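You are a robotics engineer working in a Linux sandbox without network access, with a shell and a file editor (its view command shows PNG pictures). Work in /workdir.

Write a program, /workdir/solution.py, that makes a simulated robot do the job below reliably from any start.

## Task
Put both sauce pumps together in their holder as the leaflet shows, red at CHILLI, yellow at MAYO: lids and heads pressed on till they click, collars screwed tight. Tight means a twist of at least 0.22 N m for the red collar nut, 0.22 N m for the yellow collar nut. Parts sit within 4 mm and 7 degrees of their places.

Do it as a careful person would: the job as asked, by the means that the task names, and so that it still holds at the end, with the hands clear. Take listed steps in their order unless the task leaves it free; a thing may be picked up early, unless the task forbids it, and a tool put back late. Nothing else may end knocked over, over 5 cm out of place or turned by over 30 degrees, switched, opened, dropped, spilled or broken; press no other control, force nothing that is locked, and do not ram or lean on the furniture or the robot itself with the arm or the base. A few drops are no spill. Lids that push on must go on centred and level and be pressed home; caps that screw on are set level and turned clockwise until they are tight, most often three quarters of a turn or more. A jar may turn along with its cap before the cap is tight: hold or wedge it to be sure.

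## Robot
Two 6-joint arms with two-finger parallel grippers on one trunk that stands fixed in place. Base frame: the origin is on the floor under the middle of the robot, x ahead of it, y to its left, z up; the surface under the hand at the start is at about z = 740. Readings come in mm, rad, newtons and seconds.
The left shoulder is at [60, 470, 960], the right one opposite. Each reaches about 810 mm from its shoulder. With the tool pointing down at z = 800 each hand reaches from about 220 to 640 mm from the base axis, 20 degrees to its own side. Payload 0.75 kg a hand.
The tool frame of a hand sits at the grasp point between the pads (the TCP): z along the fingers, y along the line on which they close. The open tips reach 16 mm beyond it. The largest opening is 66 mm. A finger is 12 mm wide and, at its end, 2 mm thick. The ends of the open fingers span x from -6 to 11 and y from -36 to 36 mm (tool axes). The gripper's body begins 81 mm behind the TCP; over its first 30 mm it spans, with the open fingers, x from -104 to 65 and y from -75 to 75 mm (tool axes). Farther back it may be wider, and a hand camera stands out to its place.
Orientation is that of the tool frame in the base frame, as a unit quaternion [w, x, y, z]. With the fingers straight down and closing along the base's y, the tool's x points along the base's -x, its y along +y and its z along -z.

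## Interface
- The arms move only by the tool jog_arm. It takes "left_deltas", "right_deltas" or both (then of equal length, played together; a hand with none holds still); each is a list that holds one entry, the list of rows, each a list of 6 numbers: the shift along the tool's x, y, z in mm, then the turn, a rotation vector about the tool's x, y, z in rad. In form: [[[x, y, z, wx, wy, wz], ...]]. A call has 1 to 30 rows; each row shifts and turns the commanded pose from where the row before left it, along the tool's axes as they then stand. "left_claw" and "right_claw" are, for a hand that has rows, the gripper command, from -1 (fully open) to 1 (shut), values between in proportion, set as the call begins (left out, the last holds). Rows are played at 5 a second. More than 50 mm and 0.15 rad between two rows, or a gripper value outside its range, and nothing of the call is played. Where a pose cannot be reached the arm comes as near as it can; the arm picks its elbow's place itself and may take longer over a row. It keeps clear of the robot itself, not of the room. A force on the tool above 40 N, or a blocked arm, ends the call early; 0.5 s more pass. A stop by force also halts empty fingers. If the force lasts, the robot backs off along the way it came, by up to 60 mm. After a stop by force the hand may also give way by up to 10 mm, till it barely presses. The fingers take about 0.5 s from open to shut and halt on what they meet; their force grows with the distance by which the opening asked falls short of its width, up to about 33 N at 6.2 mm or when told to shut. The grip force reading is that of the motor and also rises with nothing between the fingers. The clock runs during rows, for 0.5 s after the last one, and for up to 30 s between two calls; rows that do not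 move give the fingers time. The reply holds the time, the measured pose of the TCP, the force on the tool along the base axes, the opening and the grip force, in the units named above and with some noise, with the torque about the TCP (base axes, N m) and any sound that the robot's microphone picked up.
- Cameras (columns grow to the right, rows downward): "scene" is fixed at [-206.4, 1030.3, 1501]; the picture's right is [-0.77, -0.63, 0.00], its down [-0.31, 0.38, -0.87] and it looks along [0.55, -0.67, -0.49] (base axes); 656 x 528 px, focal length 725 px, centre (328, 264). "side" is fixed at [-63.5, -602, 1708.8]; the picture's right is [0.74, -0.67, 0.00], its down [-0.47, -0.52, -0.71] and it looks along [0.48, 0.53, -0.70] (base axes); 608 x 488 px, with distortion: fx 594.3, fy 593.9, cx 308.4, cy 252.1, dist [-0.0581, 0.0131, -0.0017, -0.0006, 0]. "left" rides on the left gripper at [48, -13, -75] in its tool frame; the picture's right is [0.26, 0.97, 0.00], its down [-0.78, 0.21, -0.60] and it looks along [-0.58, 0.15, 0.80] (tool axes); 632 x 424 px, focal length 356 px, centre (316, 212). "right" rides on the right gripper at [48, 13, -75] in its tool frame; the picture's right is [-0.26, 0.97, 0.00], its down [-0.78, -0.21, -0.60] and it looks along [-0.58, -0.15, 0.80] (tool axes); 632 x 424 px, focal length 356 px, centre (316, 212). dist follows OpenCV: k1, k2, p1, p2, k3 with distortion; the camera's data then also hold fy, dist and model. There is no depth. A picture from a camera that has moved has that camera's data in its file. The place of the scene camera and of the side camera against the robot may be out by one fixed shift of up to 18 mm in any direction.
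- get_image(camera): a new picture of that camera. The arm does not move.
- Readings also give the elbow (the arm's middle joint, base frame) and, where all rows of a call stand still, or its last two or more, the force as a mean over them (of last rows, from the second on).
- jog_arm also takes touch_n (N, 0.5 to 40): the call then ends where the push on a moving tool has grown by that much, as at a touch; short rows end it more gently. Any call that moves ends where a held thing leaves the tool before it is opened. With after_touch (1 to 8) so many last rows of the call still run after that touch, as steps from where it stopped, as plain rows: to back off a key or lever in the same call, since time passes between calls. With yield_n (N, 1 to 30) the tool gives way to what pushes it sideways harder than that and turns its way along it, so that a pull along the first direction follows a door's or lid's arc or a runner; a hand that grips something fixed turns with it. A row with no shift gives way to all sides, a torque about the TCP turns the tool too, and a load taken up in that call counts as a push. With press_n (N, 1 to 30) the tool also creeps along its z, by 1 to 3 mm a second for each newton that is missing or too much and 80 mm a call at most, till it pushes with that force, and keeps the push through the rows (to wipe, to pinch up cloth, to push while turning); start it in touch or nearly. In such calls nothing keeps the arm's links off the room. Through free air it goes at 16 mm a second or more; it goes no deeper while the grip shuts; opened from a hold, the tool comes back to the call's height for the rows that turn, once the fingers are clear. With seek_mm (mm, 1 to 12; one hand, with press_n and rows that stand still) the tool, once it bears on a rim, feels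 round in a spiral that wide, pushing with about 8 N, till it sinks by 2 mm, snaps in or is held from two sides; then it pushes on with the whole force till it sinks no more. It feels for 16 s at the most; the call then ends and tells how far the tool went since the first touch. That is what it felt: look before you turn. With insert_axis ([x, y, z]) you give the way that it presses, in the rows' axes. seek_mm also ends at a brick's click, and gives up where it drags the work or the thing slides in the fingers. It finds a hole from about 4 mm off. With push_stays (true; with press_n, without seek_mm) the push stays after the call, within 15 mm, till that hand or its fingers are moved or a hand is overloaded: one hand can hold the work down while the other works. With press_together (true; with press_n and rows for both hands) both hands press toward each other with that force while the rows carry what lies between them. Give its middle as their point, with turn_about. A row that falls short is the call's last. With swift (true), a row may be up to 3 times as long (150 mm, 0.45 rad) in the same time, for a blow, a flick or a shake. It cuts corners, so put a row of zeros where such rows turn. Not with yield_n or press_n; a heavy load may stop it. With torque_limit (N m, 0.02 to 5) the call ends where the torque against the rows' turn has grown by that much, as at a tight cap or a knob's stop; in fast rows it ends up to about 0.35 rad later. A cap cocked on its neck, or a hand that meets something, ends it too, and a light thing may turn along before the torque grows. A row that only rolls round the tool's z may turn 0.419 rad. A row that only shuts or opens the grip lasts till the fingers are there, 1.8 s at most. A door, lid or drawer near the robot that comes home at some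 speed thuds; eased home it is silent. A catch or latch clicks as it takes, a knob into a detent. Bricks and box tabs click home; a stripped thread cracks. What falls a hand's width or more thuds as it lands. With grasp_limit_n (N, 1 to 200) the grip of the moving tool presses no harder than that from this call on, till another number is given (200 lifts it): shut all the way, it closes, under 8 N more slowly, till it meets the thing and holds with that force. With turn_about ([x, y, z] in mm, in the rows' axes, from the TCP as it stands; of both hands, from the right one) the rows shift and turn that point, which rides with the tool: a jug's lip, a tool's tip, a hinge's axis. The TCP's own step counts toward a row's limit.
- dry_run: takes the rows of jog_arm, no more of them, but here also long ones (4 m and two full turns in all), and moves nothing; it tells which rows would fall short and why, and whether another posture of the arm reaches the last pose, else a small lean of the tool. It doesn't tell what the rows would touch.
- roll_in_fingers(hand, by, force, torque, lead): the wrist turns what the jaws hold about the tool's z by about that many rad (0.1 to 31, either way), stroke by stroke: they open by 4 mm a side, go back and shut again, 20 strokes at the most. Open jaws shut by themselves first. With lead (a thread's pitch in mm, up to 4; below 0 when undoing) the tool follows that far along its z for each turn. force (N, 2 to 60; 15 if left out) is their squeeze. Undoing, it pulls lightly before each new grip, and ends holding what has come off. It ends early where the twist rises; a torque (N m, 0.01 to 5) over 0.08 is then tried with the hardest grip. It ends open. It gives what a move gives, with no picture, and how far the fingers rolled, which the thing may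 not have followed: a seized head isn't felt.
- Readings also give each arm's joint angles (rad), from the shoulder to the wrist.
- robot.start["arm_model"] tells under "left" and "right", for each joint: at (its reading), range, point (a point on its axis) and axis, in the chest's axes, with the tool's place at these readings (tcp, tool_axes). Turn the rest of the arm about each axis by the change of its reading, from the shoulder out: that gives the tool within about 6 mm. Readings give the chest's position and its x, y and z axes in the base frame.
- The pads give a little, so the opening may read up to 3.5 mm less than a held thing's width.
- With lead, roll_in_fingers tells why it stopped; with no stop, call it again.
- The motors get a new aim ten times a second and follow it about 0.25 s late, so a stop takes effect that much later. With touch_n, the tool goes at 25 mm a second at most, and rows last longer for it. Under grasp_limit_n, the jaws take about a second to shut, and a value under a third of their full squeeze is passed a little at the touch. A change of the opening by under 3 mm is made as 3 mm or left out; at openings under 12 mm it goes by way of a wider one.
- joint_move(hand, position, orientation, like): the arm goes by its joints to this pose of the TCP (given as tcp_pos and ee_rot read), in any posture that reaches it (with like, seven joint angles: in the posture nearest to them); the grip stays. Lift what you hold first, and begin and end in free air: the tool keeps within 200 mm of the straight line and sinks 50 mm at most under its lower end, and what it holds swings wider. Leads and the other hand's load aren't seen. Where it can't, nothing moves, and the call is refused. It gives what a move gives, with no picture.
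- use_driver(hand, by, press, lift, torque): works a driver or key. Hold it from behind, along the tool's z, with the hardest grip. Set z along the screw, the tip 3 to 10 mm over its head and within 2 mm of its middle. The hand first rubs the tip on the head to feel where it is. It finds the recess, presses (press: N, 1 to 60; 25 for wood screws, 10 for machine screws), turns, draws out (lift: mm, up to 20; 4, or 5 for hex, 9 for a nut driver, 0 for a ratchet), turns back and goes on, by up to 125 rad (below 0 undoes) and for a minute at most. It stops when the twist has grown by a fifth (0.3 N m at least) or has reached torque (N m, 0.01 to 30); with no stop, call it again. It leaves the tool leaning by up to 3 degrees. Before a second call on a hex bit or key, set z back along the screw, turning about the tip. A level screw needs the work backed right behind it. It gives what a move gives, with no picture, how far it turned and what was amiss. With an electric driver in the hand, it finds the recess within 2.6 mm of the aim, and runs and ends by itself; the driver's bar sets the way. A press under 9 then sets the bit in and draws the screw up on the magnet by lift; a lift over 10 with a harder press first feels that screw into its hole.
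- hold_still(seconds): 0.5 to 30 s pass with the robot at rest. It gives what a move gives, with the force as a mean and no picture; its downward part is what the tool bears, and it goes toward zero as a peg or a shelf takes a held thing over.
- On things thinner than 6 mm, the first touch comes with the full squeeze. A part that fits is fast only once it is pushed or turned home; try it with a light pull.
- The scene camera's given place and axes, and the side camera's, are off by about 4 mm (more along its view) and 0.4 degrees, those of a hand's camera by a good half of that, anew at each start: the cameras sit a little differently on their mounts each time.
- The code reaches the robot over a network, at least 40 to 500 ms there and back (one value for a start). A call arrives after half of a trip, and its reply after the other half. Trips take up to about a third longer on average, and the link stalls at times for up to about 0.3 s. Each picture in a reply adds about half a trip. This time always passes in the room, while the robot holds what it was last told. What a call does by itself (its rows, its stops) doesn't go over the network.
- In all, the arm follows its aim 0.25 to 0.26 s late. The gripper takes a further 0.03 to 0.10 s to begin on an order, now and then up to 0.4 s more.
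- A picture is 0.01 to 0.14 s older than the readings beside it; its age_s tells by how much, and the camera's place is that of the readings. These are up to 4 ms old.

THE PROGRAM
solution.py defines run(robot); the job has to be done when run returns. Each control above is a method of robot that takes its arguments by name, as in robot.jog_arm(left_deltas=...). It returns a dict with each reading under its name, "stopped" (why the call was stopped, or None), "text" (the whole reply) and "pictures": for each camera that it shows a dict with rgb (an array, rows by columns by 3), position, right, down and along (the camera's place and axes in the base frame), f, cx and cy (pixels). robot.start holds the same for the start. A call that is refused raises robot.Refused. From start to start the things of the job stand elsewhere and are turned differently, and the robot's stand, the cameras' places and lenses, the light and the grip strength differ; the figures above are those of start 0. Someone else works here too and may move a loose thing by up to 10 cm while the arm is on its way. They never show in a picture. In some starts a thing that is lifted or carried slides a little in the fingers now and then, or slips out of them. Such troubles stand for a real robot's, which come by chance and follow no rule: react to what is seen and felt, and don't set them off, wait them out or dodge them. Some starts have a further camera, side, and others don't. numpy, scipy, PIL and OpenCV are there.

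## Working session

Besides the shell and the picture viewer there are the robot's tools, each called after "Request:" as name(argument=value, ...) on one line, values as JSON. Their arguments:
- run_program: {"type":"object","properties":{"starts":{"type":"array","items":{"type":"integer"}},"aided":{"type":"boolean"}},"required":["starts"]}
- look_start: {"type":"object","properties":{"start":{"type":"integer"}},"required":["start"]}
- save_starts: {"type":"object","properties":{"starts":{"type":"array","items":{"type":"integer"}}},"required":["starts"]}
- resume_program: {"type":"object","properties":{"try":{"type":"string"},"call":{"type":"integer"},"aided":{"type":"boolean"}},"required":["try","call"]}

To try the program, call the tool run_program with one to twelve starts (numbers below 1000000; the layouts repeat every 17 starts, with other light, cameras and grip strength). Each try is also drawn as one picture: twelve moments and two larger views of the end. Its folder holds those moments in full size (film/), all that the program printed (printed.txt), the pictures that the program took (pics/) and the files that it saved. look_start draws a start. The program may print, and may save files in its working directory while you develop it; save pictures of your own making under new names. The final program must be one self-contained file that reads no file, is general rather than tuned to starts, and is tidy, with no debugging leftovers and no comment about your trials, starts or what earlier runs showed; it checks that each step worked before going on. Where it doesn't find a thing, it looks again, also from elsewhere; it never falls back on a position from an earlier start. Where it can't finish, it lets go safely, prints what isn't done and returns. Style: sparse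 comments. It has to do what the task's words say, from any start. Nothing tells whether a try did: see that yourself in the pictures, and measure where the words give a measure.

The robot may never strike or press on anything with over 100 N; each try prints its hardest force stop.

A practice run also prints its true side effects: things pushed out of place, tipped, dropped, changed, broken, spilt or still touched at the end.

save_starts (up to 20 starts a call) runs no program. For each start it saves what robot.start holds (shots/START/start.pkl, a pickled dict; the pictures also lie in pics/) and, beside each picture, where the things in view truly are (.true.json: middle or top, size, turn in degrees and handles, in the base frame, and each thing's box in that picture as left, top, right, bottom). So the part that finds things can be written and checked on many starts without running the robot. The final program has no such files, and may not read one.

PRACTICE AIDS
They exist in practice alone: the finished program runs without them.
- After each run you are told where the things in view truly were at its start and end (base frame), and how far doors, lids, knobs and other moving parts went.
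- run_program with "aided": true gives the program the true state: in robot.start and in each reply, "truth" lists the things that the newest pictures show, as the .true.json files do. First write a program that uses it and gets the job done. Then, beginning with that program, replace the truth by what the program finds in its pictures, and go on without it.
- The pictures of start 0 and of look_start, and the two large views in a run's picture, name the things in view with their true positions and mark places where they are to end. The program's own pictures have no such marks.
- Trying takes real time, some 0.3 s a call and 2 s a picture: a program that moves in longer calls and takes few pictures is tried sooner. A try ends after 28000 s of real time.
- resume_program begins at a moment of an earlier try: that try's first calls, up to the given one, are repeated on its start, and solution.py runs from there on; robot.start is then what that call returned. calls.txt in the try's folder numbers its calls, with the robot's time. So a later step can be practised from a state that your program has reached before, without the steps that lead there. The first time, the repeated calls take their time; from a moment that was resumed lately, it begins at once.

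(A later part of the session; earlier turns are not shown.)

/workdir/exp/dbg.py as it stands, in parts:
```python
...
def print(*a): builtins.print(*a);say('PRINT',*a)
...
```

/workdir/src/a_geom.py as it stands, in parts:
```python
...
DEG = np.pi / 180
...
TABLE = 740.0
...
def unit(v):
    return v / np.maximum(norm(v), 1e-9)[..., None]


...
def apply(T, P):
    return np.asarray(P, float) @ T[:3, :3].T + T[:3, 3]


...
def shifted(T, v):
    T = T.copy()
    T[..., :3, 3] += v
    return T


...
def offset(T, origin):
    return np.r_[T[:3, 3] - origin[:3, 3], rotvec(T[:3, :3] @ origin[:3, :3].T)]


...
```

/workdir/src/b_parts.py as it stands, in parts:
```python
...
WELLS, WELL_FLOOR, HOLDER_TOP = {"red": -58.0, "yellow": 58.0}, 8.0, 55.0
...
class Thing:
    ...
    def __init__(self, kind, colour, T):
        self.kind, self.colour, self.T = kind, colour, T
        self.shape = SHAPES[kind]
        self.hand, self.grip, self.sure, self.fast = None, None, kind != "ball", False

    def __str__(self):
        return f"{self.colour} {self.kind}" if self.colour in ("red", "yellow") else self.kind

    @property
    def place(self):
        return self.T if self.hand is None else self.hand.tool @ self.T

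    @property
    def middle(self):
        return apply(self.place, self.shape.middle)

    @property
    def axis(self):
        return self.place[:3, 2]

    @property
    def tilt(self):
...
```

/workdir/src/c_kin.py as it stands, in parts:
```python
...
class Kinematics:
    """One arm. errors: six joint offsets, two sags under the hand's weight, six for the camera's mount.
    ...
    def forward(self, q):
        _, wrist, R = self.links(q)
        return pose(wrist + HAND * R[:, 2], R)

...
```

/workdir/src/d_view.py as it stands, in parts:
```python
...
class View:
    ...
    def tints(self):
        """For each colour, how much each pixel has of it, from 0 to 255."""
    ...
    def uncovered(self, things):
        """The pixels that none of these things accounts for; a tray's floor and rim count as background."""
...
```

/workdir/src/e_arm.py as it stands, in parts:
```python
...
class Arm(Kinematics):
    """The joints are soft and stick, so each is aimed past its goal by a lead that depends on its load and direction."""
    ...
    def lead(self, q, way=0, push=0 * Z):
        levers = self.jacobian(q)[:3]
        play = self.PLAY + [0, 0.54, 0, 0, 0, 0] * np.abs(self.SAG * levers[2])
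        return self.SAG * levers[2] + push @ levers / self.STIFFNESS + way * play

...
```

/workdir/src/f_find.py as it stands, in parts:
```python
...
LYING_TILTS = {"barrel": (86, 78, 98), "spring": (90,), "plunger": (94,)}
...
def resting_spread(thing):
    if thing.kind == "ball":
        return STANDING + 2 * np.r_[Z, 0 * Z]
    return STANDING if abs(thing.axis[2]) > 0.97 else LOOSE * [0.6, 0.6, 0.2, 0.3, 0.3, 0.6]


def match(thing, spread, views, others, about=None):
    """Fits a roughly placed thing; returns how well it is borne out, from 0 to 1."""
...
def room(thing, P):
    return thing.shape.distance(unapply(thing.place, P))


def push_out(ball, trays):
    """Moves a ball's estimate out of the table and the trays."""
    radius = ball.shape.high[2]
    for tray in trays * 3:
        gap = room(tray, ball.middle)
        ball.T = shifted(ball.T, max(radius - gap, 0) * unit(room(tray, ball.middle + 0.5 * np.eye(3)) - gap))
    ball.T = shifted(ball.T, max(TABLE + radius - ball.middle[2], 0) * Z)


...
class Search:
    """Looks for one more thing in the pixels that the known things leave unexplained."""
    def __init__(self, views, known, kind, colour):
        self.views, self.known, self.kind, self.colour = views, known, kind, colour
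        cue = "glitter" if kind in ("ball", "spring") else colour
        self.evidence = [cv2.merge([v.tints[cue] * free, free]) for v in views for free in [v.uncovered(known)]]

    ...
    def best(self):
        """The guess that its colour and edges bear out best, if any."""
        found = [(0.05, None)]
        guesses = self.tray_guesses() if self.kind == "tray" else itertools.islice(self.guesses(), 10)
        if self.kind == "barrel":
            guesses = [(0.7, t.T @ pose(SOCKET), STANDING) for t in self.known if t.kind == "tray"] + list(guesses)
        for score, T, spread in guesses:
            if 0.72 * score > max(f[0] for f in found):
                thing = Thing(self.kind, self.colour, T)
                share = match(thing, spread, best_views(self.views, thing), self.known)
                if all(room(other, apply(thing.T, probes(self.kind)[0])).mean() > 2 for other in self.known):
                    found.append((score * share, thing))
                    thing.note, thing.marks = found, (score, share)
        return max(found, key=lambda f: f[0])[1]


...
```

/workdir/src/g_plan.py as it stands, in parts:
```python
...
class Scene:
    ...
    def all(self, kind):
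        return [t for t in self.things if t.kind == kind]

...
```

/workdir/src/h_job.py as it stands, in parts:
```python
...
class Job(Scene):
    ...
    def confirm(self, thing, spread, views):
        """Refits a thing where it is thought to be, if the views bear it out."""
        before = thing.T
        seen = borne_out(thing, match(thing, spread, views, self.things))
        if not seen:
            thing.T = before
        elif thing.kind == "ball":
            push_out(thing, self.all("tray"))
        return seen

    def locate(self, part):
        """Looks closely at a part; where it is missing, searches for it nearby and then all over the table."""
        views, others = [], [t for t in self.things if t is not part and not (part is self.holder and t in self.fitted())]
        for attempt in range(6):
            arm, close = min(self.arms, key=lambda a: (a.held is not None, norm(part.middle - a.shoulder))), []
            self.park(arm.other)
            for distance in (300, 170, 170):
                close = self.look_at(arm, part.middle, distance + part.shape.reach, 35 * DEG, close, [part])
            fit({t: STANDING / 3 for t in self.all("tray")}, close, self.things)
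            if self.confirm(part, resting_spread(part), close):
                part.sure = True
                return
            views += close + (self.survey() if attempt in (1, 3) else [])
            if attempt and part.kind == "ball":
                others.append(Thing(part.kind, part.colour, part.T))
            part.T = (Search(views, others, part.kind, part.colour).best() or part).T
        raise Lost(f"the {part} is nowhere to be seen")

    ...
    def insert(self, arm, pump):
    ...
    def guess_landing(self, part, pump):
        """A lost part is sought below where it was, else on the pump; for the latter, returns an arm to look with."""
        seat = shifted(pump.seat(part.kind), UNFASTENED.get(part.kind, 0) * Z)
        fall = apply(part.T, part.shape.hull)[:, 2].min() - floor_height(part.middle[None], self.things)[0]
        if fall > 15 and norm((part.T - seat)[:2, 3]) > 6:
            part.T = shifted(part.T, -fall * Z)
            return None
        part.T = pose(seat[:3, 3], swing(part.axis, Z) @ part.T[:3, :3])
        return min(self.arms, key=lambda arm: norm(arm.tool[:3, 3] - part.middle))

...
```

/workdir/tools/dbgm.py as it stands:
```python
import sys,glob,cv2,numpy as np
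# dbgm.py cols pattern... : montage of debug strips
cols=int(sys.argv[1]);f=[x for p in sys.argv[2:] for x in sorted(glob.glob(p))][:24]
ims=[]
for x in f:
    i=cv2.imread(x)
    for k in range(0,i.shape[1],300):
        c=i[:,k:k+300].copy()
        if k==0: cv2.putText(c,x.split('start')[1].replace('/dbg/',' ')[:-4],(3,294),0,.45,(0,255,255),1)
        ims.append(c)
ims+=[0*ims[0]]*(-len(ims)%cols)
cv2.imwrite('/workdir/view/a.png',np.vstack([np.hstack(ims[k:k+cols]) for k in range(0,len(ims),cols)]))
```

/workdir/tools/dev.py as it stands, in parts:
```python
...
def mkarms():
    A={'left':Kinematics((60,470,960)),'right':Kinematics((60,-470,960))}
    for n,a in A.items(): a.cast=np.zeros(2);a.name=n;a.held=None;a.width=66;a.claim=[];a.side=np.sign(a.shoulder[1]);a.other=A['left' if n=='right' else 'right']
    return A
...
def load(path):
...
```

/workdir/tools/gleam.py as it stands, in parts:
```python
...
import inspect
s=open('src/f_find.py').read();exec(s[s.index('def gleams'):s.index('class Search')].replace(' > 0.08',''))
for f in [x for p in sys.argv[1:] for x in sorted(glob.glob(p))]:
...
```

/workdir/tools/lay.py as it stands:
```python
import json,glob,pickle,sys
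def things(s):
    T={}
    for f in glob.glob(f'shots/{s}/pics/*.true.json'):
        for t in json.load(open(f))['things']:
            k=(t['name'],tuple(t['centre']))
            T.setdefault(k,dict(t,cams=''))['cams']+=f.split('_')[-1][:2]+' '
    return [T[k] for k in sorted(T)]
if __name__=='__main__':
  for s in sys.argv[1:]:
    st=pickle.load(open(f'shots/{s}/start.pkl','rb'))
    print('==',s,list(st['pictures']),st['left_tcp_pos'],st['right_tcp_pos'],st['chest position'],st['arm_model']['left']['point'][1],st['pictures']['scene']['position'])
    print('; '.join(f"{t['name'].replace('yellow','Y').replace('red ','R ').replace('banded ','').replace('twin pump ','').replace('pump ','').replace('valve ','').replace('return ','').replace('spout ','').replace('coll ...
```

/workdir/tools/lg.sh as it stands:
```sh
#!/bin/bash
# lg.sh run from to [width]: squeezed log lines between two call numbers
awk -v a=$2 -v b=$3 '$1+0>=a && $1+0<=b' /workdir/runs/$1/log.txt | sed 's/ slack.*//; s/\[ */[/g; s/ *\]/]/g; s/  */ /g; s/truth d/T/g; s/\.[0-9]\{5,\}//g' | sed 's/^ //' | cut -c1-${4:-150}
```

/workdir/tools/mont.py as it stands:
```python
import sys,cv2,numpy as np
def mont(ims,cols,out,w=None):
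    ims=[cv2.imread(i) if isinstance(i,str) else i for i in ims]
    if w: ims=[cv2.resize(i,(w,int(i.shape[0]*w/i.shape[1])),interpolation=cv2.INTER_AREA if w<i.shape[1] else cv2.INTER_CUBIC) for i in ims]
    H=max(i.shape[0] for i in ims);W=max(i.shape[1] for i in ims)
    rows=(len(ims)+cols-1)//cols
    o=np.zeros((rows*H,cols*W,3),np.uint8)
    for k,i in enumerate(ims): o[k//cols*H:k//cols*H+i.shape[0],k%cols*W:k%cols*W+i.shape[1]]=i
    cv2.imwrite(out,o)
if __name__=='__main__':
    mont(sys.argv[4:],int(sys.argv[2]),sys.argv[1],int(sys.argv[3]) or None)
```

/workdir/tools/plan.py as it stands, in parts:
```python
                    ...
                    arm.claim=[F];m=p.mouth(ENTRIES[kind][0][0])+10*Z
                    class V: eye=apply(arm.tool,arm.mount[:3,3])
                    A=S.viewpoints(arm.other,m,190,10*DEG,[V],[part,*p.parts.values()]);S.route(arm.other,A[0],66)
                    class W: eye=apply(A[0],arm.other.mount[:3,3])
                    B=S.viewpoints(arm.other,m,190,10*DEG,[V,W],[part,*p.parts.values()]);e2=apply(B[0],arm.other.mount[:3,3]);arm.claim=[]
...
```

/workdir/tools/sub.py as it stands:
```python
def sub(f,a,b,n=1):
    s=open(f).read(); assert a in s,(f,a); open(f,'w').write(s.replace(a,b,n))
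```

```bash
cd /workdir && sed -i 's/class V: eye=apply(arm.tool,arm.mount\[:3,3\])/class V: eye=apply(arm.tool,arm.mount[:3,3]);tool=arm.tool/; s/class W: eye=apply(A\[0\],arm.other.mount\[:3,3\])/class W: eye=apply(A[0],arm.other.mount[:3,3]);tool=A[0]/' tools/plan.py && cat > tools/plans.sh <<'E'
#!/bin/bash
cd /workdir
(python3 tools/plan.py 102 103 104 105 106 107 108 109 110 > /tmp/p1.txt 2>&1 &  python3 tools/plan.py 111 112 113 114 115 116 117 118 > /tmp/p2.txt 2>&1; wait); cat /tmp/p1.txt /tmp/p2.txt | python3 -c "
import sys,re
for l in sys.stdin:
    p=l.strip().split('; ');print(p[0][:10],'; '.join(re.sub(r' r\d\d| o[\d/]+','',x) for x in p if re.search('$1|!!!',x)))"
E
chmod +x tools/plans.sh; tools/plans.sh 'barr|spri|plun'
```

```text
== 0 9s rj rbarr R35>56 g9 c3; ybarr L8>8 g10 c0; rspri R0>0 g10 c0 L16>16 g10 c2; yspri L16>16 g9 c1; rplun R24>24 g10 c1 L24>24 g10 c1; yplun L8>8 g10 c0
== 1 7s rj rbarr R24>24 g10 c1; ybarr L9>2 g10 c0 L38>48 g10 c2; rspri R16>16 g10 c2; yspri L16>16 g10 c2; rplun R24>24 g10 c1; yplun L24>24 g10 c1
== 2 8s rj rbarr L44>48 g10 c3; ybarr R48>48 g10 c4; rspri L16>16 g10 c1; yspri R8>8 g10 c0 L24>24 g10 c2; rplun R8>8 g10 c0 L8>8 g10 c0; yplun L24>24 g10 c1
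== 3 9s rj rbarr R15>16 g10 c1; ybarr L35>56 g10 c3; rspri R6>2 g4 c1 L42>48 g5 c4; yspri L16>16 g10 c0 R24>24 g10 c2; rplun R8>8 g10 c0; yplun L8>8 g10 c0 R32>32 g10 c1
== 4 8s rj rbarr L4>2 g10 c0 L46>40 g10 c2; ybarr R41>48 g7 c4; rspri L16>16 g10 c1; yspri R32>32 g10 c3; rplun R31>64 g4 c5 L8>8 g10 c0; yplun L24>24 g10 c1
== 5 8s rj rbarr L12>10 g8 c0 R46>40 g9 c2; ybarr R2>6 g10 c0 R46>40 g9 c2; rspri L24>24 g10 c2; yspri R16>16 g10 c1; rplun R24>24 g10 c1; yplun L0>0 g10 c0 R8>8 g10 c0
== 6 8s rj rbarr R32>32 g10 c1; ybarr L8>10 g7 c0 L38>48 g10 c2; rspri R24>24 g10 c2; yspri L24>24 g10 c2; rplun R24>24 g10 c1; yplun L32>32 g10 c1
== 7 7s rj rbarr R5>10 g8 c0 R38>48 g10 c2; ybarr L32>32 g10 c2; rspri R16>16 g10 c1; yspri L24>24 g10 c2; rplun R8>8 g10 c0; yplun L32>32 g10 c1
== 8 7s rj rbarr R45>48 g10 c3; ybarr L28>56 g10 c4; rspri R32>32 g10 c3; yspri L16>16 g10 c2; rplun R32>32 g10 c1; yplun L16>16 g10 c0
== 9 5s rj rbarr L40>40 g10 c3; ybarr R40>48 g7 c3; rspri L40>40 g10 c3; yspri R16>16 g10 c2; rplun R40>40 g10 c2; yplun L0>0 g10 c0 R24>24 g10 c1
== 10 7s r rbarr L47>40 g4 c3; ybarr R47>40 g6 c3; rspri L16>16 g8 c2; yspri R16>16 g10 c2; rplun R16>16 g10 c0 L16>16 g10 c0; yplun L24>24 g10 c1
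== 11 6s r rbarr L16>16 g10 c1; ybarr R16>16 g10 c1; rspri L16>16 g10 c2; yspri R16>16 g10 c2; rplun R8>8 g10 c0 L16>16 g10 c0; yplun L24>24 g10 c1
== 12 5s r rbarr L24>24 g10 c1; ybarr R32>32 g10 c1; rspri L16>16 g10 c2; yspri R24>24 g10 c2; rplun R0>0 g10 c0 L16>16 g10 c1; yplun L40>40 g10 c2
== 13 7s r rbarr L9>2 g10 c0 L46>40 g10 c2; ybarr R24>18 g10 c1 R38>48 g10 c2; rspri L24>24 g10 c2; yspri R16>16 g10 c2; rplun R40>40 g10 c2; yplun L0>0 g10 c0 R24>24 g10 c1
== 14 7s r rbarr L3>20 g5 c3 R38>48 g10 c3; ybarr R8>10 g5 c0 R38>48 g10 c2; rspri L16>16 g10 c1; yspri R32>32 g10 c3; rplun R24>24 g10 c1; yplun L24>24 g10 c1
== 15 6s r rbarr L16>16 g10 c1; ybarr R12>26 g5 c2 R38>48 g10 c2; rspri L39>48 g1 c7; yspri R24>24 g10 c2; rplun R8>8 g10 c0 L16>16 g10 c0; yplun L32>32 g10 c1
== 16 6s r rbarr R7>2 g9 c0 R46>40 g10 c2; ybarr L24>24 g10 c1; rspri R24>24 g10 c2; yspri L16>16 g10 c2; rplun R32>32 g10 c1; yplun L24>24 g10 c1
```

```bash
cd /workdir && python3 - <<'E'
import sys; sys.path.insert(0,'tools')
from sub import sub
sub('src/f_find.py','''def push_out(ball, trays):
    """Moves a ball's estimate out of the table and the trays."""
    radius = ball.shape.high[2]
    for tray in trays * 3:
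        gap = room(tray, ball.middle)
        ball.T = shifted(ball.T, max(radius - gap, 0) * unit(room(tray, ball.middle + 0.5 * np.eye(3)) - gap))
    ball.T = shifted(ball.T, max(TABLE + radius - ball.middle[2], 0) * Z)
''','''def push_out(thing, trays):
    """Moves a thing's estimate out of the table, and a ball's out of the trays too."""
    for tray in trays * 3 if thing.kind == "ball" else ():
        gap = room(tray, thing.middle)
        thing.T = shifted(thing.T, max(thing.shape.high[2] - gap, 0) * unit(room(tray, thing.middle + 0.5 * np.eye(3)) - gap))
    thing.T = shifted(thing.T, max(TABLE - thing.foot, 0) * Z)
''')
sub('src/b_parts.py','''    @property
    def axis(self):''','''    @property
    def foot(self):
        return apply(self.place, self.shape.hull)[:, 2].min()

    @property
    def axis(self):''')
sub('src/h_job.py','''        if not seen:
            thing.T = before
        elif thing.kind == "ball":
            push_out(thing, self.all("tray"))
        return seen''','''        if seen:
            push_out(thing, self.all("tray"))
        else:
            thing.T = before
        return seen''')
sub('src/h_job.py','fall = apply(part.T, part.shape.hull)[:, 2].min() - floor','fall = part.foot - floor')
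sub('src/h_job.py','''close, self.things)
            if self.confirm(part, resting_spread(part), close):''','''close, self.things)
            if part.kind in LYING_TILTS:
                rivals = filter(None, [part, Search(close, others, part.kind, part.colour).best()])
                part.T = max(rivals, key=lambda t: match(t, resting_spread(t), close, others)).T
            if self.confirm(part, resting_spread(part), close):''')
sub('src/f_find.py','''        cue = "glitter" if kind in ("ball", "spring") else colour
        self.evidence = [cv2.merge([v.tints[cue] * free, free]) for v in views for free in [v.uncovered(known)]]''',
'''        cues = {"ball": ["glitter"], "spring": ["glitter"], "leaflet": ["grey", *WELLS]}.get(kind, [colour])
        self.evidence = [cv2.merge([np.max([v.tints[cue] for cue in cues], 0) * free, free]) for v in views for free in [v.uncovered(known)]]''')
sub('src/f_find.py','''                if all(room(other, apply(thing.T''','''                if share > 0.26 and all(room(other, apply(thing.T''')
E
cat tools/det2.py tools/recs.py; tools/lg.sh 044_start205 1800 1990 210
```

```text
import sys; sys.path.insert(0,'tools')
from dev import *
for s in sys.argv[1:]:
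    arms,V=run_views(s,0,86) if 'start' in s else survey_views(int(s));n=int(s.split('start')[-1])%17
    TR=[Thing(*t) for t in pickle.load(open(f'runs/scene{102+n}.pkl','rb'))[2]]
    K=recognise(arms,V)
    near=lambda t:min([x for x in TR if x.kind==t.kind and x.colour==t.colour],key=lambda x:norm(x.middle-t.middle))
    g=np.median([near(t).middle-t.middle for t in K],0);err=lambda t:norm(near(t).middle-t.middle-g)
    rec=[(t.kind,err(t),t.marks,[(err(f[1]),f[1].marks) for f in t.note if f[1]]) for t in K]
    H=[t for t in K if t.kind=='holder'];yaw=H and wrap(bearing(H[0].T[:3,0])-bearing(near(H[0]).T[:3,0]))/DEG
    print(s,len(K),np.round(yaw),' '.join(f"{k}{'!!'*int(e>13)}:{e:.0f}mm {m[0]:.2f}x{m[1]:.2f}" for k,e,m,_ in rec if e>13 or m[0]*m[1]<.2),flush=True)
    pickle.dump(rec,open(f'/tmp/rec_{s}.pkl','wb'))
import glob,pickle,numpy as np,collections
T=collections.defaultdict(list);F=collections.defaultdict(list)
for f in glob.glob('/tmp/rec_*.pkl'):
    for k,e,m,c in pickle.load(open(f,'rb')):
        if e<15: T[k].append(m)
        F[k]+=[m for e,m in c if e>25]
for k in T:
    t,f=np.array(T[k]),np.array(F[k]).reshape(-1,2)
    print(k,'true score',np.quantile(t[:,0],[0,.1,.5]).round(2),'share',np.quantile(t[:,1],[0,.1,.5]).round(2),'false',len(f),len(f) and (np.quantile(f[:,1],[.5,.9,1]).round(2),f.prod(1).max().round(2)))
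1800 settle (2) [-0.3 -0.2 -0.7 -0.2 0.2 -0.1]
1806 settle (5) [0.6 -0.6 0.4 -0.5 -0. 0.1]
1806 reach_round left (9) lean 24 miss [0.6 -0.6 0.4]
1807 shut left (1) 31.5
1808 insert left 
1824 match yellow head 0.63 d[0.7 0.4 0.6 0.3 -0. -0.5] 
1824 match yellow head 0.53 d[-0.1 -0. 0.1 0.2 -0. -0.] 
1824 fit head 0.67/208 d[0.7 0.4 0.6 0.6 -0.1 -0.6] | holder 0.82/74 d[1.6 -1. -0. 0. 0. -0.5] | lid 0.87/113 d[1.9 -0.7 -0.2 0.3 -0.2 0.] | barrel 0.00/0 d[1.8 -0.6 0. 0. 0. 0.] | plunger 0.38/142 d[1.9 -0.7 0
1824 head T0 | holder T0 T[-4.1 -2.1 -0.2] y89 t0 | lid T0 T[-3.3 -3.1 0.5] y18 t0 | barrel T1 T[-4.4 -3.1 0.8] y78 t0 | plunger T3 T[-5.2 -0.6 -0.3] y-87 t0 | nut T0 T[-3.8 -3. 1.] y68 t0
1824 inspect left (13) lean 24
1824 feed left plunger 0 0.8 
1830 settle (5) [-1.6 -0.7 0.3 -0.9 -0.2 0.]
1832 dip 943 (2) 4.9 F[-1.8 2.7 3.] 
1837 settle (3) [-0.6 -0.5 -0.8 -0.5 -0.4 0.2]
1839 dip 943 (2) 4.6 F[-1.6 2. 1.3] 
1846 settle (5) [-1.5 -1.3 -3. -0.8 -0.3 -0.]
1848 dip 943 (2) 4.4 F[-2.8 3.7 3.4] 
1862 match yellow head 0.66 d[-0.2 0.2 0.4 -0.2 -0.4 -0.1] 
1862 match yellow head 0.62 d[0. 0. 0. 0. 0.1 0.] 
1862 fit head 0.67/205 d[-0.1 0.3 0.2 0.1 -0.2 -0.1] | holder 0.78/125 d[-0.7 1.3 -0. -0. 0. -0.4] | lid 0.53/186 d[0.5 2.4 0.1 -0.6 0.4 -0.] | barrel 0.00/0 d[-0.3 3.5 0. 0. 0. 0.] | plunger 0.47/129 d[-0.5 3.
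1862 head T2 | holder T0 T[-3.4 -3.4 -0.2] y89 t0 | lid T1 T[-3.8 -5.6 0.3] y18 t0 | barrel T1 T[-4.1 -6.6 0.8] y78 t0 | plunger T6 T[-5.6 -3.5 -0.2] y-87 t0 | nut T1 T[-3.7 -4.7 0.7] y69 t0
1862 inspect left (13) lean 25
1868 settle (5) [-0.1 -2.5 0.2 -1. -0.5 -0.1]
1870 dip 943 (2) 4.9 F[-4.4 2.7 2.2] 
1877 settle (5) [0.5 -4.1 0.5 -1.2 -0.7 -0.1]
1879 dip 943 (2) 4.9 F[-2.9 2.5 1.2] 
1886 settle (5) [-1.3 -0.9 0.1 -0.4 -0. -0.1]
1888 dip 943 (2) 4.9 F[-1.2 1.1 1.7] 
1895 settle (5) [0.4 -3.7 0. -1.2 -0.6 -0.5]
1897 dip 943 (2) 4.8 F[0.8 -0.5 0.6] 
1910 match yellow head 0.67 d[-0.1 0. 0.2 -0.1 -0.4 0.] 
1910 match yellow head 0.65 d[-0. -0. 0. 0.1 0.1 0.] 
1910 fit head 0.73/211 d[-0.1 -0. 0. 0.1 -0.2 0.] | holder 0.89/53 d[0.4 -0.6 0. -0. 0. 0.4] | lid 0.81/139 d[-0.6 -1. -0.5 0.3 0.2 -0.] | barrel 0.00/0 d[-1. 0.3 0. 0. 0. 0.] | plunger 0.45/128 d[-1.1 0.4 0. 0
1910 head T2 | holder T0 T[-3.8 -2.9 -0.2] y89 t0 | lid T0 T[-3.3 -4.6 0.8] y18 t0 | barrel T1 T[-3.1 -6.9 0.8] y78 t0 | plunger T8 T[-6.1 -3.6 -0.1] y-86 t0 | nut T1 T[-3. -4.4 1.] y69 t0
1910 inspect left (12) lean 25
1916 settle (5) [-1.1 -1.3 -4.5 -0.9 -0.1 -0.1]
1918 dip 943 (2) 4.9 F[-5. 4.9 2.9] 
1925 settle (5) [-0.9 -2.7 -0. -0.5 -0.2 -0.2]
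1927 dip 943 (2) 4.8 F[-2.5 3. 1.6] 
1934 settle (5) [-0.9 -1.4 -0.1 -1.5 0.2 -0.3]
1936 dip 943 (2) 4.8 F[-4.9 4.6 4.1] 
1943 settle (5) [-1.3 -2.2 1.2 -1. -0.4 -0.2]
1945 dip 943 (2) 4.9 F[-5.1 4.7 3.9] 
1958 match yellow head 0.65 d[0.1 -0.1 -0.4 0. -0. -0.1] 
1958 match yellow head 0.62 d[-0. 0. 0.1 -0. 0. 0.] 
1958 fit head 0.70/209 d[0.1 -0.1 -0.5 0.1 0.1 0.1] | holder 0.94/20 d[-1.2 -0.2 -0. -0. -0. -0.2] | lid 0.89/130 d[-1.3 -1.6 0.1 0.4 -0.1 -0.] | barrel 0.00/0 d[-1.8 -1.8 0. 0. 0. 0.] | plunger 0.73/144 d[-1.6
1958 head T1 | holder T0 T[-2.6 -2.6 -0.1] y89 t0 | lid T0 T[-2. -2.9 0.7] y18 t0 | barrel T1 T[-1.3 -5.1 0.8] y78 t0 | plunger T2 T[-1.1 -3.7 -0.2] y-86 t0 | nut T1 T[-2. -3.2 1.] y69 t0
1958 inspect left (12) lean 24
1959 settle (0) [-0.3 0.4 -0.6 -0.8 0.2 -0.5]
1961 dip 943 (2) -0.2 F[-2.8 4.4 4.4] 
1964 descend (3) [0.6 0.8 -4.2] F[2.6 -3.1 1.6] 
1971 settle (5) [-1.8 -2.7 -2.8 -0.6 0.3 -0.1]
1973 dip 943 (2) 4.5 F[-4.7 4.4 8.8] 
1980 settle (5) [-1.3 -2.5 0.7 -1.2 -0.4 0.1]
1982 dip 943 (2) 4.7 F[-0.8 0.8 4.2] 
1989 settle (5) [-0.6 -2.4 -1.4 -0.4 -0.1 -0.1]
```

```bash
cd /workdir && cat tools/cl.py; python3 tools/cl.py 044_start205 1863 1897
```

```text
import sys; sys.path.insert(0,'tools')
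from dev import *
np.set_printoptions(precision=1)
d,a0,b0=sys.argv[1],int(sys.argv[2]),int(sys.argv[3]);A=mkarms();D=pickle.load(open(sorted(glob.glob(f'runs/{d}/dbg/*.pkl'))[-1],'rb'))
for a,e in zip(A.values(),D['errors']): a.errors=e
for c in pickle.load(open(f'runs/{d}/calls.pkl','rb')):
    if a0<=c['n']<=b0:
        a=A[c['h']];T=a.true_tool(c['q']);print(c['n'],c['h'][0],'>'.join(x for x in c['by'][-4:] if x not in('play','follow')),apply(T,16*Z).round(),c['F'].round(),(c['M']*100).round(),c['w'],(c['aim']-c['q'])/DEG)
1863 l insert>feed>move [516.  42. 968.] [-6.  4. -2.] [ 0. -4.  3.] 31.5 [ 0.8 -1.6  0.4 -1.4 -1.3  1.1]
1864 l insert>feed>settle>correct [517.  48. 965.] [-4.  4. -2.] [-3. -2.  3.] 31.5 [ 0.6 -1.7  0.9 -1.1 -1.7  0.7]
1865 l insert>feed>settle>correct [517.  47. 964.] [-5.  4. -2.] [-1. -2.  4.] 31.5 [ 0.6 -1.7  1.  -1.2 -1.6  0.7]
1866 l insert>feed>settle>correct [517.  47. 964.] [-0.  0.  0.] [ 2. -3.  6.] 31.5 [ 0.6 -1.8  1.  -1.2 -1.5  0.7]
1867 l insert>feed>settle>correct [517.  46. 964.] [ 3. -2.  2.] [5. 4. 4.] 31.5 [ 0.6 -1.8  1.1 -1.2 -1.3  0.7]
1868 l insert>feed>settle>correct [517.  47. 963.] [ 2. -2.  1.] [2. 0. 6.] 31.5 [ 0.6 -1.8  1.  -1.2 -1.2  0.7]
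1869 l bring>insert>feed>dip [517.  47. 958.] [ 1. -2.  3.] [0. 7. 3.] 31.5 [ 0.6 -1.1  0.6 -1.2 -0.8  0.6]
1870 l bring>insert>feed>dip [517.  47. 958.] [-4.  3.  2.] [-2.  4.  6.] 31.5 [ 0.6 -1.   0.7 -1.2 -1.   0.6]
1871 l insert>feed>move [518.  47. 976.] [ 4. -6.  1.] [6. 2. 0.] 31.5 [ 0.5 -3.2  1.4 -1.2 -1.6  0.5]
1872 l insert>feed>move [517.  48. 967.] [ 2. -0.  0.] [ 4. -4. -1.] 31.5 [ 0.4 -1.1  0.6 -1.3 -1.2  0.4]
1873 l insert>feed>settle>correct [517.  47. 961.] [-3.  3. -0.] [4. 2. 5.] 31.5 [ 0.4 -1.4  0.5 -1.4 -1.3  1. ]
1874 l insert>feed>settle>correct [518.  45. 964.] [-4.  5. -2.] [-3. -5.  1.] 31.5 [ 0.5 -1.6  0.6 -1.3 -1.5  1. ]
1875 l insert>feed>settle>correct [519.  45. 965.] [ 2. -2.  0.] [-3.  5.  6.] 31.5 [ 0.4 -1.7  0.9 -1.3 -0.9  0.9]
1876 l insert>feed>settle>correct [516.  48. 963.] [-3.  3. -1.] [0. 2. 0.] 31.5 [ 0.4 -1.8  1.  -1.3 -1.5  0.9]
1877 l insert>feed>settle>correct [516.  48. 963.] [-4.  5. -2.] [-3. -3.  2.] 31.5 [ 0.4 -1.8  1.  -1.3 -1.7  0.9]
1878 l bring>insert>feed>dip [517.  47. 958.] [-2.  2.  1.] [4. 4. 3.] 31.5 [ 0.5 -1.5  1.3 -1.4 -1.7  0.9]
1879 l bring>insert>feed>dip [517.  46. 958.] [-3.  2.  1.] [1. 5. 3.] 31.5 [ 0.4 -1.4  1.3 -1.3 -1.4  0.9]
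1880 l insert>feed>move [518.  46. 976.] [ 6. -6.  1.] [ 6.  2. -4.] 31.5 [ 0.3 -3.4  1.9 -1.2 -1.8  0.5]
1881 l insert>feed>move [518.  47. 968.] [ 0. -1.  1.] [2. 0. 2.] 31.5 [ 0.3 -1.   0.7 -1.4 -1.1  0.9]
1882 l insert>feed>settle>correct [517.  46. 964.] [-0.  0.  1.] [1. 2. 5.] 31.5 [ 0.3 -1.1  0.7 -1.2 -1.2  0.8]
1883 l insert>feed>settle>correct [517.  46. 962.] [-2.  1.  1.] [ 2. -1. -2.] 31.5 [ 0.3 -1.2  0.7 -1.1 -1.2  0.8]
1884 l insert>feed>settle>correct [517.  46. 961.] [-1.  0.  0.] [ 4.  5. -2.] 31.5 [ 0.3 -1.3  0.7 -1.1 -1.3  0.8]
1885 l insert>feed>settle>correct [518.  44. 964.] [-3.  4. -2.] [ 2.  6. -6.] 31.5 [ 0.3 -1.6  0.4 -1.  -1.5  0.6]
1886 l insert>feed>settle>correct [518.  45. 964.] [ 0. -0. -0.] [ 1. -6. -3.] 31.5 [ 0.3 -1.6  0.6 -1.2 -0.6  0.4]
1887 l bring>insert>feed>dip [517.  46. 957.] [-4.  4.  1.] [ 2. 10. -2.] 31.5 [ 0.3 -1.2  0.7 -1.1 -1.4  0.4]
1888 l bring>insert>feed>dip [518.  45. 958.] [-1.  1.  2.] [ 3.  7. -3.] 31.5 [ 0.3 -1.1  0.7 -1.1 -1.   0.4]
1889 l insert>feed>move [518.  46. 971.] [ 3. -5.  1.] [-3. -5. -6.] 31.5 [ 0.2 -3.4  1.4 -1.  -1.5  0.3]
1890 l insert>feed>move [517.  47. 967.] [ 1. -1.  1.] [-2.  6. -3.] 31.5 [ 0.3 -1.3  1.  -1.1 -1.4  0.3]
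1891 l insert>feed>settle>correct [516.  47. 962.] [-1.  1.  0.] [ 4. -2.  0.] 31.5 [ 0.3 -1.2  0.6 -1.2 -1.2  0.3]
1892 l insert>feed>settle>correct [516.  47. 960.] [-1.  2.  0.] [ 3.  3. -1.] 31.5 [ 0.3 -1.4  0.6 -1.1 -1.3  0.3]
1893 l insert>feed>settle>correct [518.  45. 963.] [-4.  5. -2.] [ 1.  4. -2.] 31.5 [ 0.3 -1.5  0.1 -1.1 -1.5  0.3]
1894 l insert>feed>settle>correct [519.  45. 966.] [-6.  5. -1.] [-5.  3. -1.] 31.5 [ 0.3 -1.5  0.5 -1.1 -1.5  0.3]
1895 l insert>feed>settle>correct [516.  48. 964.] [-6.  6. -2.] [-2. -2.  1.] 31.5 [ 0.3 -1.6  0.8 -1.4 -1.6  0.7]
1896 l bring>insert>feed>dip [517.  46. 958.] [-2.  0. -0.] [ 2. -3. -2.] 31.5 [ 0.3 -1.2  0.8 -1.1 -1.1  0.7]
1897 l bring>insert>feed>dip [517.  46. 957.] [ 1. -0.  1.] [7. 0. 1.] 31.5 [ 0.3 -1.2  0.8 -1.1 -1.2  0.7]
```

```bash
cd /workdir && python3 tools/dbgm.py 1 runs/044_start205/dbg/1824*.jpg runs/044_start205/dbg/1862*.jpg runs/044_start205/dbg/1910*.jpg runs/044_start205/dbg/1958*.jpg
```

```text
(no output)
```

```bash
cd /workdir && cat > tools/jq.py <<'E'
import sys; sys.path.insert(0,'tools')
from dev import *
np.set_printoptions(precision=2,floatmode='fixed')
d,a0,b0=sys.argv[1],int(sys.argv[2]),int(sys.argv[3]);q0=None
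for c in pickle.load(open(f'runs/{d}/calls.pkl','rb')):
    if a0<=c['n']<=b0:
        if q0 is None: q0=c['q'];h=c['h'];print(q0/DEG)
        if c['h']==h: print(c['n'],[x for x in c['by'] if x not in('play','follow')][-1][:4],'q',(c['q']-q0)/DEG,'aim',(c['aim']-q0)/DEG,''.join('-0+'[int(w)+1] for w in c['way']))
E
python3 tools/jq.py 044_start205 1864 1897
```

```text
[-45.12  39.89  48.01   5.61  68.57 -10.60]
1864 corr q [0.00 0.00 0.00 0.00 0.00 0.00] aim [ 0.62 -1.68  0.89 -1.14 -1.68  0.71] ++---+
1865 corr q [ 0.04  0.21 -0.13 -0.22 -0.01  0.00] aim [ 0.61 -1.53  0.88 -1.38 -1.56  0.68] ++--++
1866 corr q [ 0.03  0.22 -0.13 -0.28 -0.01  0.00] aim [ 0.62 -1.54  0.89 -1.53 -1.47  0.69] ++---+
1867 corr q [ 0.02  0.22 -0.12 -0.28 -0.17  0.00] aim [ 0.62 -1.57  0.95 -1.46 -1.49  0.66] ++---+
1868 corr q [ 0.02  0.24 -0.11 -0.28 -0.17  0.00] aim [ 0.62 -1.54  0.89 -1.47 -1.41  0.67] ++---+
1869 dip q [ 0.04  0.59  0.27 -0.28 -0.57  0.00] aim [ 0.61 -0.53  0.89 -1.44 -1.42  0.63] ++---+
1870 dip q [ 0.04  0.61  0.20 -0.28 -0.37  0.00] aim [ 0.62 -0.42  0.85 -1.46 -1.38  0.64] ++---+
1871 move q [ 0.05 -1.25  0.69 -0.10 -1.09  0.00] aim [ 0.55 -4.44  2.12 -1.30 -2.72  0.49] +-+--+
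1872 move q [ 0.05 -0.90  1.49  0.07 -1.47 -0.57] aim [ 0.47 -2.02  2.10 -1.21 -2.68 -0.20] +++---
1873 corr q [ 0.05 -0.39  1.66 -0.22 -1.66 -0.40] aim [ 0.47 -1.74  2.12 -1.59 -2.92  0.57] +++---
1874 corr q [ 0.01 -0.10  0.57 -0.28 -1.19 -0.17] aim [ 0.47 -1.74  1.14 -1.62 -2.64  0.87] +++--+
1875 corr q [ 0.03  0.02  0.19 -0.28 -1.08  0.00] aim [ 0.47 -1.71  1.08 -1.54 -2.02  0.90] ++---+
1876 corr q [ 0.04  0.06  0.16 -0.27  0.02  0.00] aim [ 0.47 -1.69  1.12 -1.59 -1.45  0.92] ++---+
1877 corr q [ 0.05  0.06  0.17 -0.27  0.03  0.00] aim [ 0.47 -1.69  1.12 -1.61 -1.69  0.92] ++--++
1878 dip q [ 0.03  0.82 -0.21 -0.28  0.01  0.00] aim [ 0.48 -0.71  1.14 -1.64 -1.70  0.94] ++---+
1879 dip q [ 0.03  0.83 -0.19 -0.28 -0.26  0.00] aim [ 0.47 -0.59  1.08 -1.59 -1.64  0.91] ++---+
1880 move q [ 0.03 -1.01  0.29 -0.11 -0.95 -0.40] aim [ 0.36 -4.44  2.21 -1.27 -2.77  0.07] +-+---
1881 move q [ 0.03 -0.83  1.20  0.18 -1.59 -0.29] aim [ 0.37 -1.84  1.89 -1.24 -2.65  0.65] +++--+
1882 corr q [ 0.02 -0.43  1.26 -0.28 -1.65  0.00] aim [ 0.37 -1.51  1.93 -1.46 -2.83  0.83] +++--+
1883 corr q [ 0.04 -0.31  1.27 -0.39 -1.64  0.00] aim [ 0.36 -1.50  1.92 -1.45 -2.82  0.82] +++--+
1884 corr q [ 0.03 -0.21  1.26 -0.39 -1.65  0.00] aim [ 0.36 -1.53  1.98 -1.50 -2.92  0.83] +++--+
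1885 corr q [ 0.05  0.06  0.39 -0.50 -1.36  0.29] aim [ 0.36 -1.52  0.80 -1.51 -2.91  0.85] +++--+
1886 corr q [ 0.03  0.10  0.30 -0.39 -1.18 -0.11] aim [ 0.36 -1.55  0.86 -1.61 -1.80  0.32] ++---+
1887 dip q [ 0.03  0.64  0.18 -0.51 -0.45 -0.11] aim [ 0.35 -0.55  0.88 -1.58 -1.82  0.29] ++--+-
1888 dip q [ 0.03  0.70  0.15 -0.51 -0.86 -0.11] aim [ 0.36 -0.43  0.88 -1.60 -1.83  0.30] ++--+-
1889 move q [ 0.04 -0.79  0.60 -0.22 -1.19 -0.11] aim [ 0.29 -4.21  1.97 -1.26 -2.69  0.17] +-+---
1890 move q [ 0.02 -0.72  1.19 -0.11 -1.37 -0.11] aim [ 0.30 -1.97  2.24 -1.23 -2.75  0.16] +++---
1891 corr q [ 0.02 -0.51  1.57 -0.28 -1.38 -0.11] aim [ 0.31 -1.68  2.17 -1.44 -2.53  0.18] +++---
1892 corr q [-0.00 -0.33  1.57 -0.29 -1.61 -0.11] aim [ 0.32 -1.69  2.18 -1.43 -2.94  0.18] +++---
1893 corr q [ 0.01 -0.18  0.87 -0.28 -1.47 -0.11] aim [ 0.31 -1.69  1.00 -1.34 -2.97  0.16] +++---
1894 corr q [ 0.00 -0.15  0.50 -0.29 -1.46 -0.11] aim [ 0.31 -1.69  1.00 -1.41 -2.98  0.19] ++----
1895 corr q [-0.02  0.01  0.20 -0.01 -0.03 -0.52] aim [ 0.31 -1.62  0.97 -1.43 -1.63  0.20] ++----
1896 dip q [-0.00  0.63  0.16 -0.29 -0.47 -0.52] aim [ 0.31 -0.58  0.95 -1.42 -1.59  0.18] ++--+-
1897 dip q [-0.01  0.65  0.17 -0.29 -0.47 -0.52] aim [ 0.31 -0.52  0.97 -1.43 -1.63  0.18] ++--+-
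```

View /workdir/view/a.png

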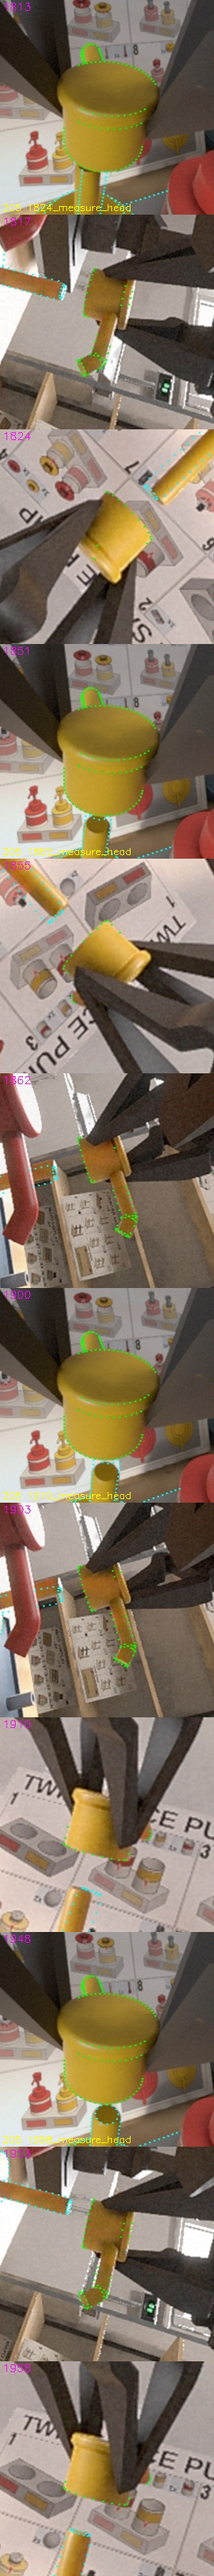

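```bash
cd /workdir && cat tools/res.py; python3 tools/res.py 044_start205 left 150; python3 tools/res.py 044_start205 right 150;  python3 tools/res.py 044_start206 left 250; grep -n '!!' runs/044_start205/log.txt | cut -c1-200 | head -20
```

```text
import sys; sys.path.insert(0,'tools')
from dev import *
Kinematics.SAG,Kinematics.PLAY,Kinematics.STIFFNESS=Arm.SAG,Arm.PLAY,Arm.STIFFNESS;np.set_printoptions(precision=2);d=sys.argv[1];A=mkarms();h=sys.argv[2];step=int(sys.argv[3]);lo,hi=(int(x) for x in (sys.argv[4:6] or (0,9999)))
R=[(c['n'],*((c['aim']-c['q']-Arm.lead(A[h],c["q"],c["way"]))/DEG)) for c in pickle.load(open(f'runs/{d}/calls.pkl','rb')) if c['h']==h and lo<=c['n']<=hi]
R=np.array(R)
for k in range(0,len(R),step): print(int(R[k,0]),np.median(R[k:k+step,1:],0).round(2))
1 [ 0.04  0.1  -0.27 -0.12  0.06 -0.01]
472 [ 0.13 -0.09 -0.15 -0.23 -0.    0.25]
842 [ 0.05 -0.1   0.22 -0.43 -0.07  0.47]
1342 [ 0.14  0.06  0.5  -0.34 -0.17  0.54]
1546 [ 0.13 -0.64  0.78 -0.92 -0.87  0.56]
1920 [ 0.39 -0.71  1.45 -1.24 -1.26  0.56]
2131 [ 0.36 -0.91  1.57 -1.36 -1.51  0.45]
2337 [ 0.33 -0.7   1.54 -1.57 -1.52  0.81]
2542 [ 0.43 -0.96  1.59 -1.48 -1.68  0.61]
2 [ 0.04  0.09 -0.31  0.05  0.07 -0.05]
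359 [ 0.02  0.08 -0.1  -0.03 -0.1   0.13]
871 [ 0.04 -0.17  0.27 -0.11 -0.31  0.23]
1131 [ 0.06  0.19  0.15 -0.62 -0.32  0.85]
1624 [ 0.06  0.07  0.2  -0.21 -0.47  0.49]
2202 [ 0.1  -0.19  0.43  0.42 -0.34 -0.79]
1 [-0.01  0.02 -0.19 -0.08  0.08  0.03]
714 [-0.02 -0.04  0.02  0.03 -0.18  0.11]
1193 [-0.09  0.11  0.02  0.19 -0.02  0.35]
1646 [-0.08 -0.09  0.45 -0.06 -0.35  0.69]
2017 [-0.06 -0.26  0.7  -0.05 -0.75  0.62]
136: 313     !! right jog_arm None ['heard: snap'] [507.4 -63.8 882. ] 38.1
178: 392     !! left jog_arm None ['heard: snap'] [506.5  52.1 880.5] 38.1
1076:1743     !! right jog_arm None ['heard: snap'] [504.9 -65.5 961.8] 31.8
```

```bash
cd /workdir && cat > tools/res2.py <<'E'
import sys; sys.path.insert(0,'tools')
from dev import *
Kinematics.SAG,Kinematics.PLAY,Kinematics.STIFFNESS=Arm.SAG,Arm.PLAY,Arm.STIFFNESS;np.set_printoptions(precision=1,floatmode='fixed');d=sys.argv[1];A=mkarms();h=sys.argv[2];step=int(sys.argv[3]);a=A[h]
C=[c for c in pickle.load(open(f'runs/{d}/calls.pkl','rb')) if c['h']==h]
R=np.array([(c['n'],*(offset(a.forward(c['aim']),a.forward(c['q']+Arm.lead(a,c["q"],c["way"])))/[1,1,1,DEG,DEG,DEG])) for c in C])
for k in range(0,len(R),step): print(int(R[k,0]),np.median(R[k:k+step,1:],0),dict(collections.Counter([x for x in c['by'] if x not in('play','follow','move','wait')][-1] for c in C[k:k+step]).most_common(3)))
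E
python3 tools/res2.py 044_start205 left 60; ls runs/044_start205; sed -n '1864,1872p' runs/044_start205/calls.txt | cut -c1-400
```

```text
1 [ 0.6 -0.8  1.1 -0.1 -0.0  0.1] {'travel': 28, 'look': 18, 'correct': 4}
201 [-0.0 -0.3  1.0 -0.1  0.1  0.0] {'travel': 20, 'look': 11, 'correct': 10}
379 [ 0.8 -0.4  1.1 -0.2  0.0 -0.2] {'travel': 19, 'look': 13, 'descend': 9}
519 [ 0.7 -0.2  1.0 -0.4 -0.1 -0.2] {'travel': 19, 'look': 10, 'correct': 7}
684 [ 1.2  0.6  0.8 -0.3  0.1 -0.1] {'travel': 22, 'look': 11, 'correct': 10}
842 [ 0.1 -0.0  0.6 -0.3  0.1 -0.2] {'travel': 18, 'correct': 11, 'look': 10}
1105 [-0.7  0.3  0.2 -0.2  0.2 -0.3] {'twists': 19, 'travel': 14, 'correct': 8}
1284 [-0.3 -0.1  1.7 -0.3  0.1 -0.2] {'correct': 11, 'screw': 10, 'rewind': 10}
1381 [ 0.2  0.2  1.3 -0.6  0.0 -0.2] {'correct': 13, 'screw': 12, 'rewind': 12}
1486 [ -1.7   3.2 -13.1   0.9   0.6  -0.5] {'twists': 45, 'rewind': 10, 'shut': 5}
1546 [ 0.6  0.0 -0.3 -0.7  0.1 -0.3] {'travel': 16, 'correct': 10, 'look': 9}
1783 [-1.1  0.0  1.9 -1.0  0.2 -0.3] {'correct': 30, 'feed': 9, 'dip': 9}
1879 [-1.5  0.1  1.0 -1.0  0.1 -0.5] {'correct': 30, 'dip': 14, 'feed': 14}
1961 [-1.7 -0.2 -0.5 -0.9  0.3 -0.4] {'correct': 27, 'dip': 14, 'feed': 14}
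2032 [-0.2  0.8 -4.0 -1.0  0.6 -0.2] {'correct': 29, 'dip': 13, 'feed': 12}
2131 [-1.1 -0.5 -0.1 -1.2  0.3 -0.3] {'correct': 30, 'dip': 14, 'feed': 14}
2213 [-0.0  0.9  0.9 -1.4  0.2 -0.1] {'correct': 34, 'dip': 13, 'feed': 12}
2285 [ 0.2  0.0  2.5 -1.6  0.2 -0.1] {'correct': 29, 'dip': 7, 'feed': 6}
2381 [-1.2  0.7 -3.3 -1.2  0.6 -0.3] {'correct': 31, 'feed': 14, 'dip': 13}
2470 [-0.7 -0.0  1.7 -1.4  0.3 -0.2] {'correct': 33, 'dip': 13, 'feed': 12}
2542 [-0.9  0.3  0.7 -1.5  0.1 -0.1] {'correct': 21, 'dip': 13, 'feed': 13}
calls.pkl
calls.txt
dbg
film
film.png
log.txt
pics
printed.txt
solution.py
state
1864 3332.5 s jog_arm
1865 3333.7 s jog_arm
1866 3334.8 s jog_arm
1867 3336.0 s jog_arm
1868 3337.1 s jog_arm
1869 3338.9 s jog_arm
1870 3340.1 s jog_arm
1871 3341.7 s jog_arm
1872 3343.2 s jog_arm
```

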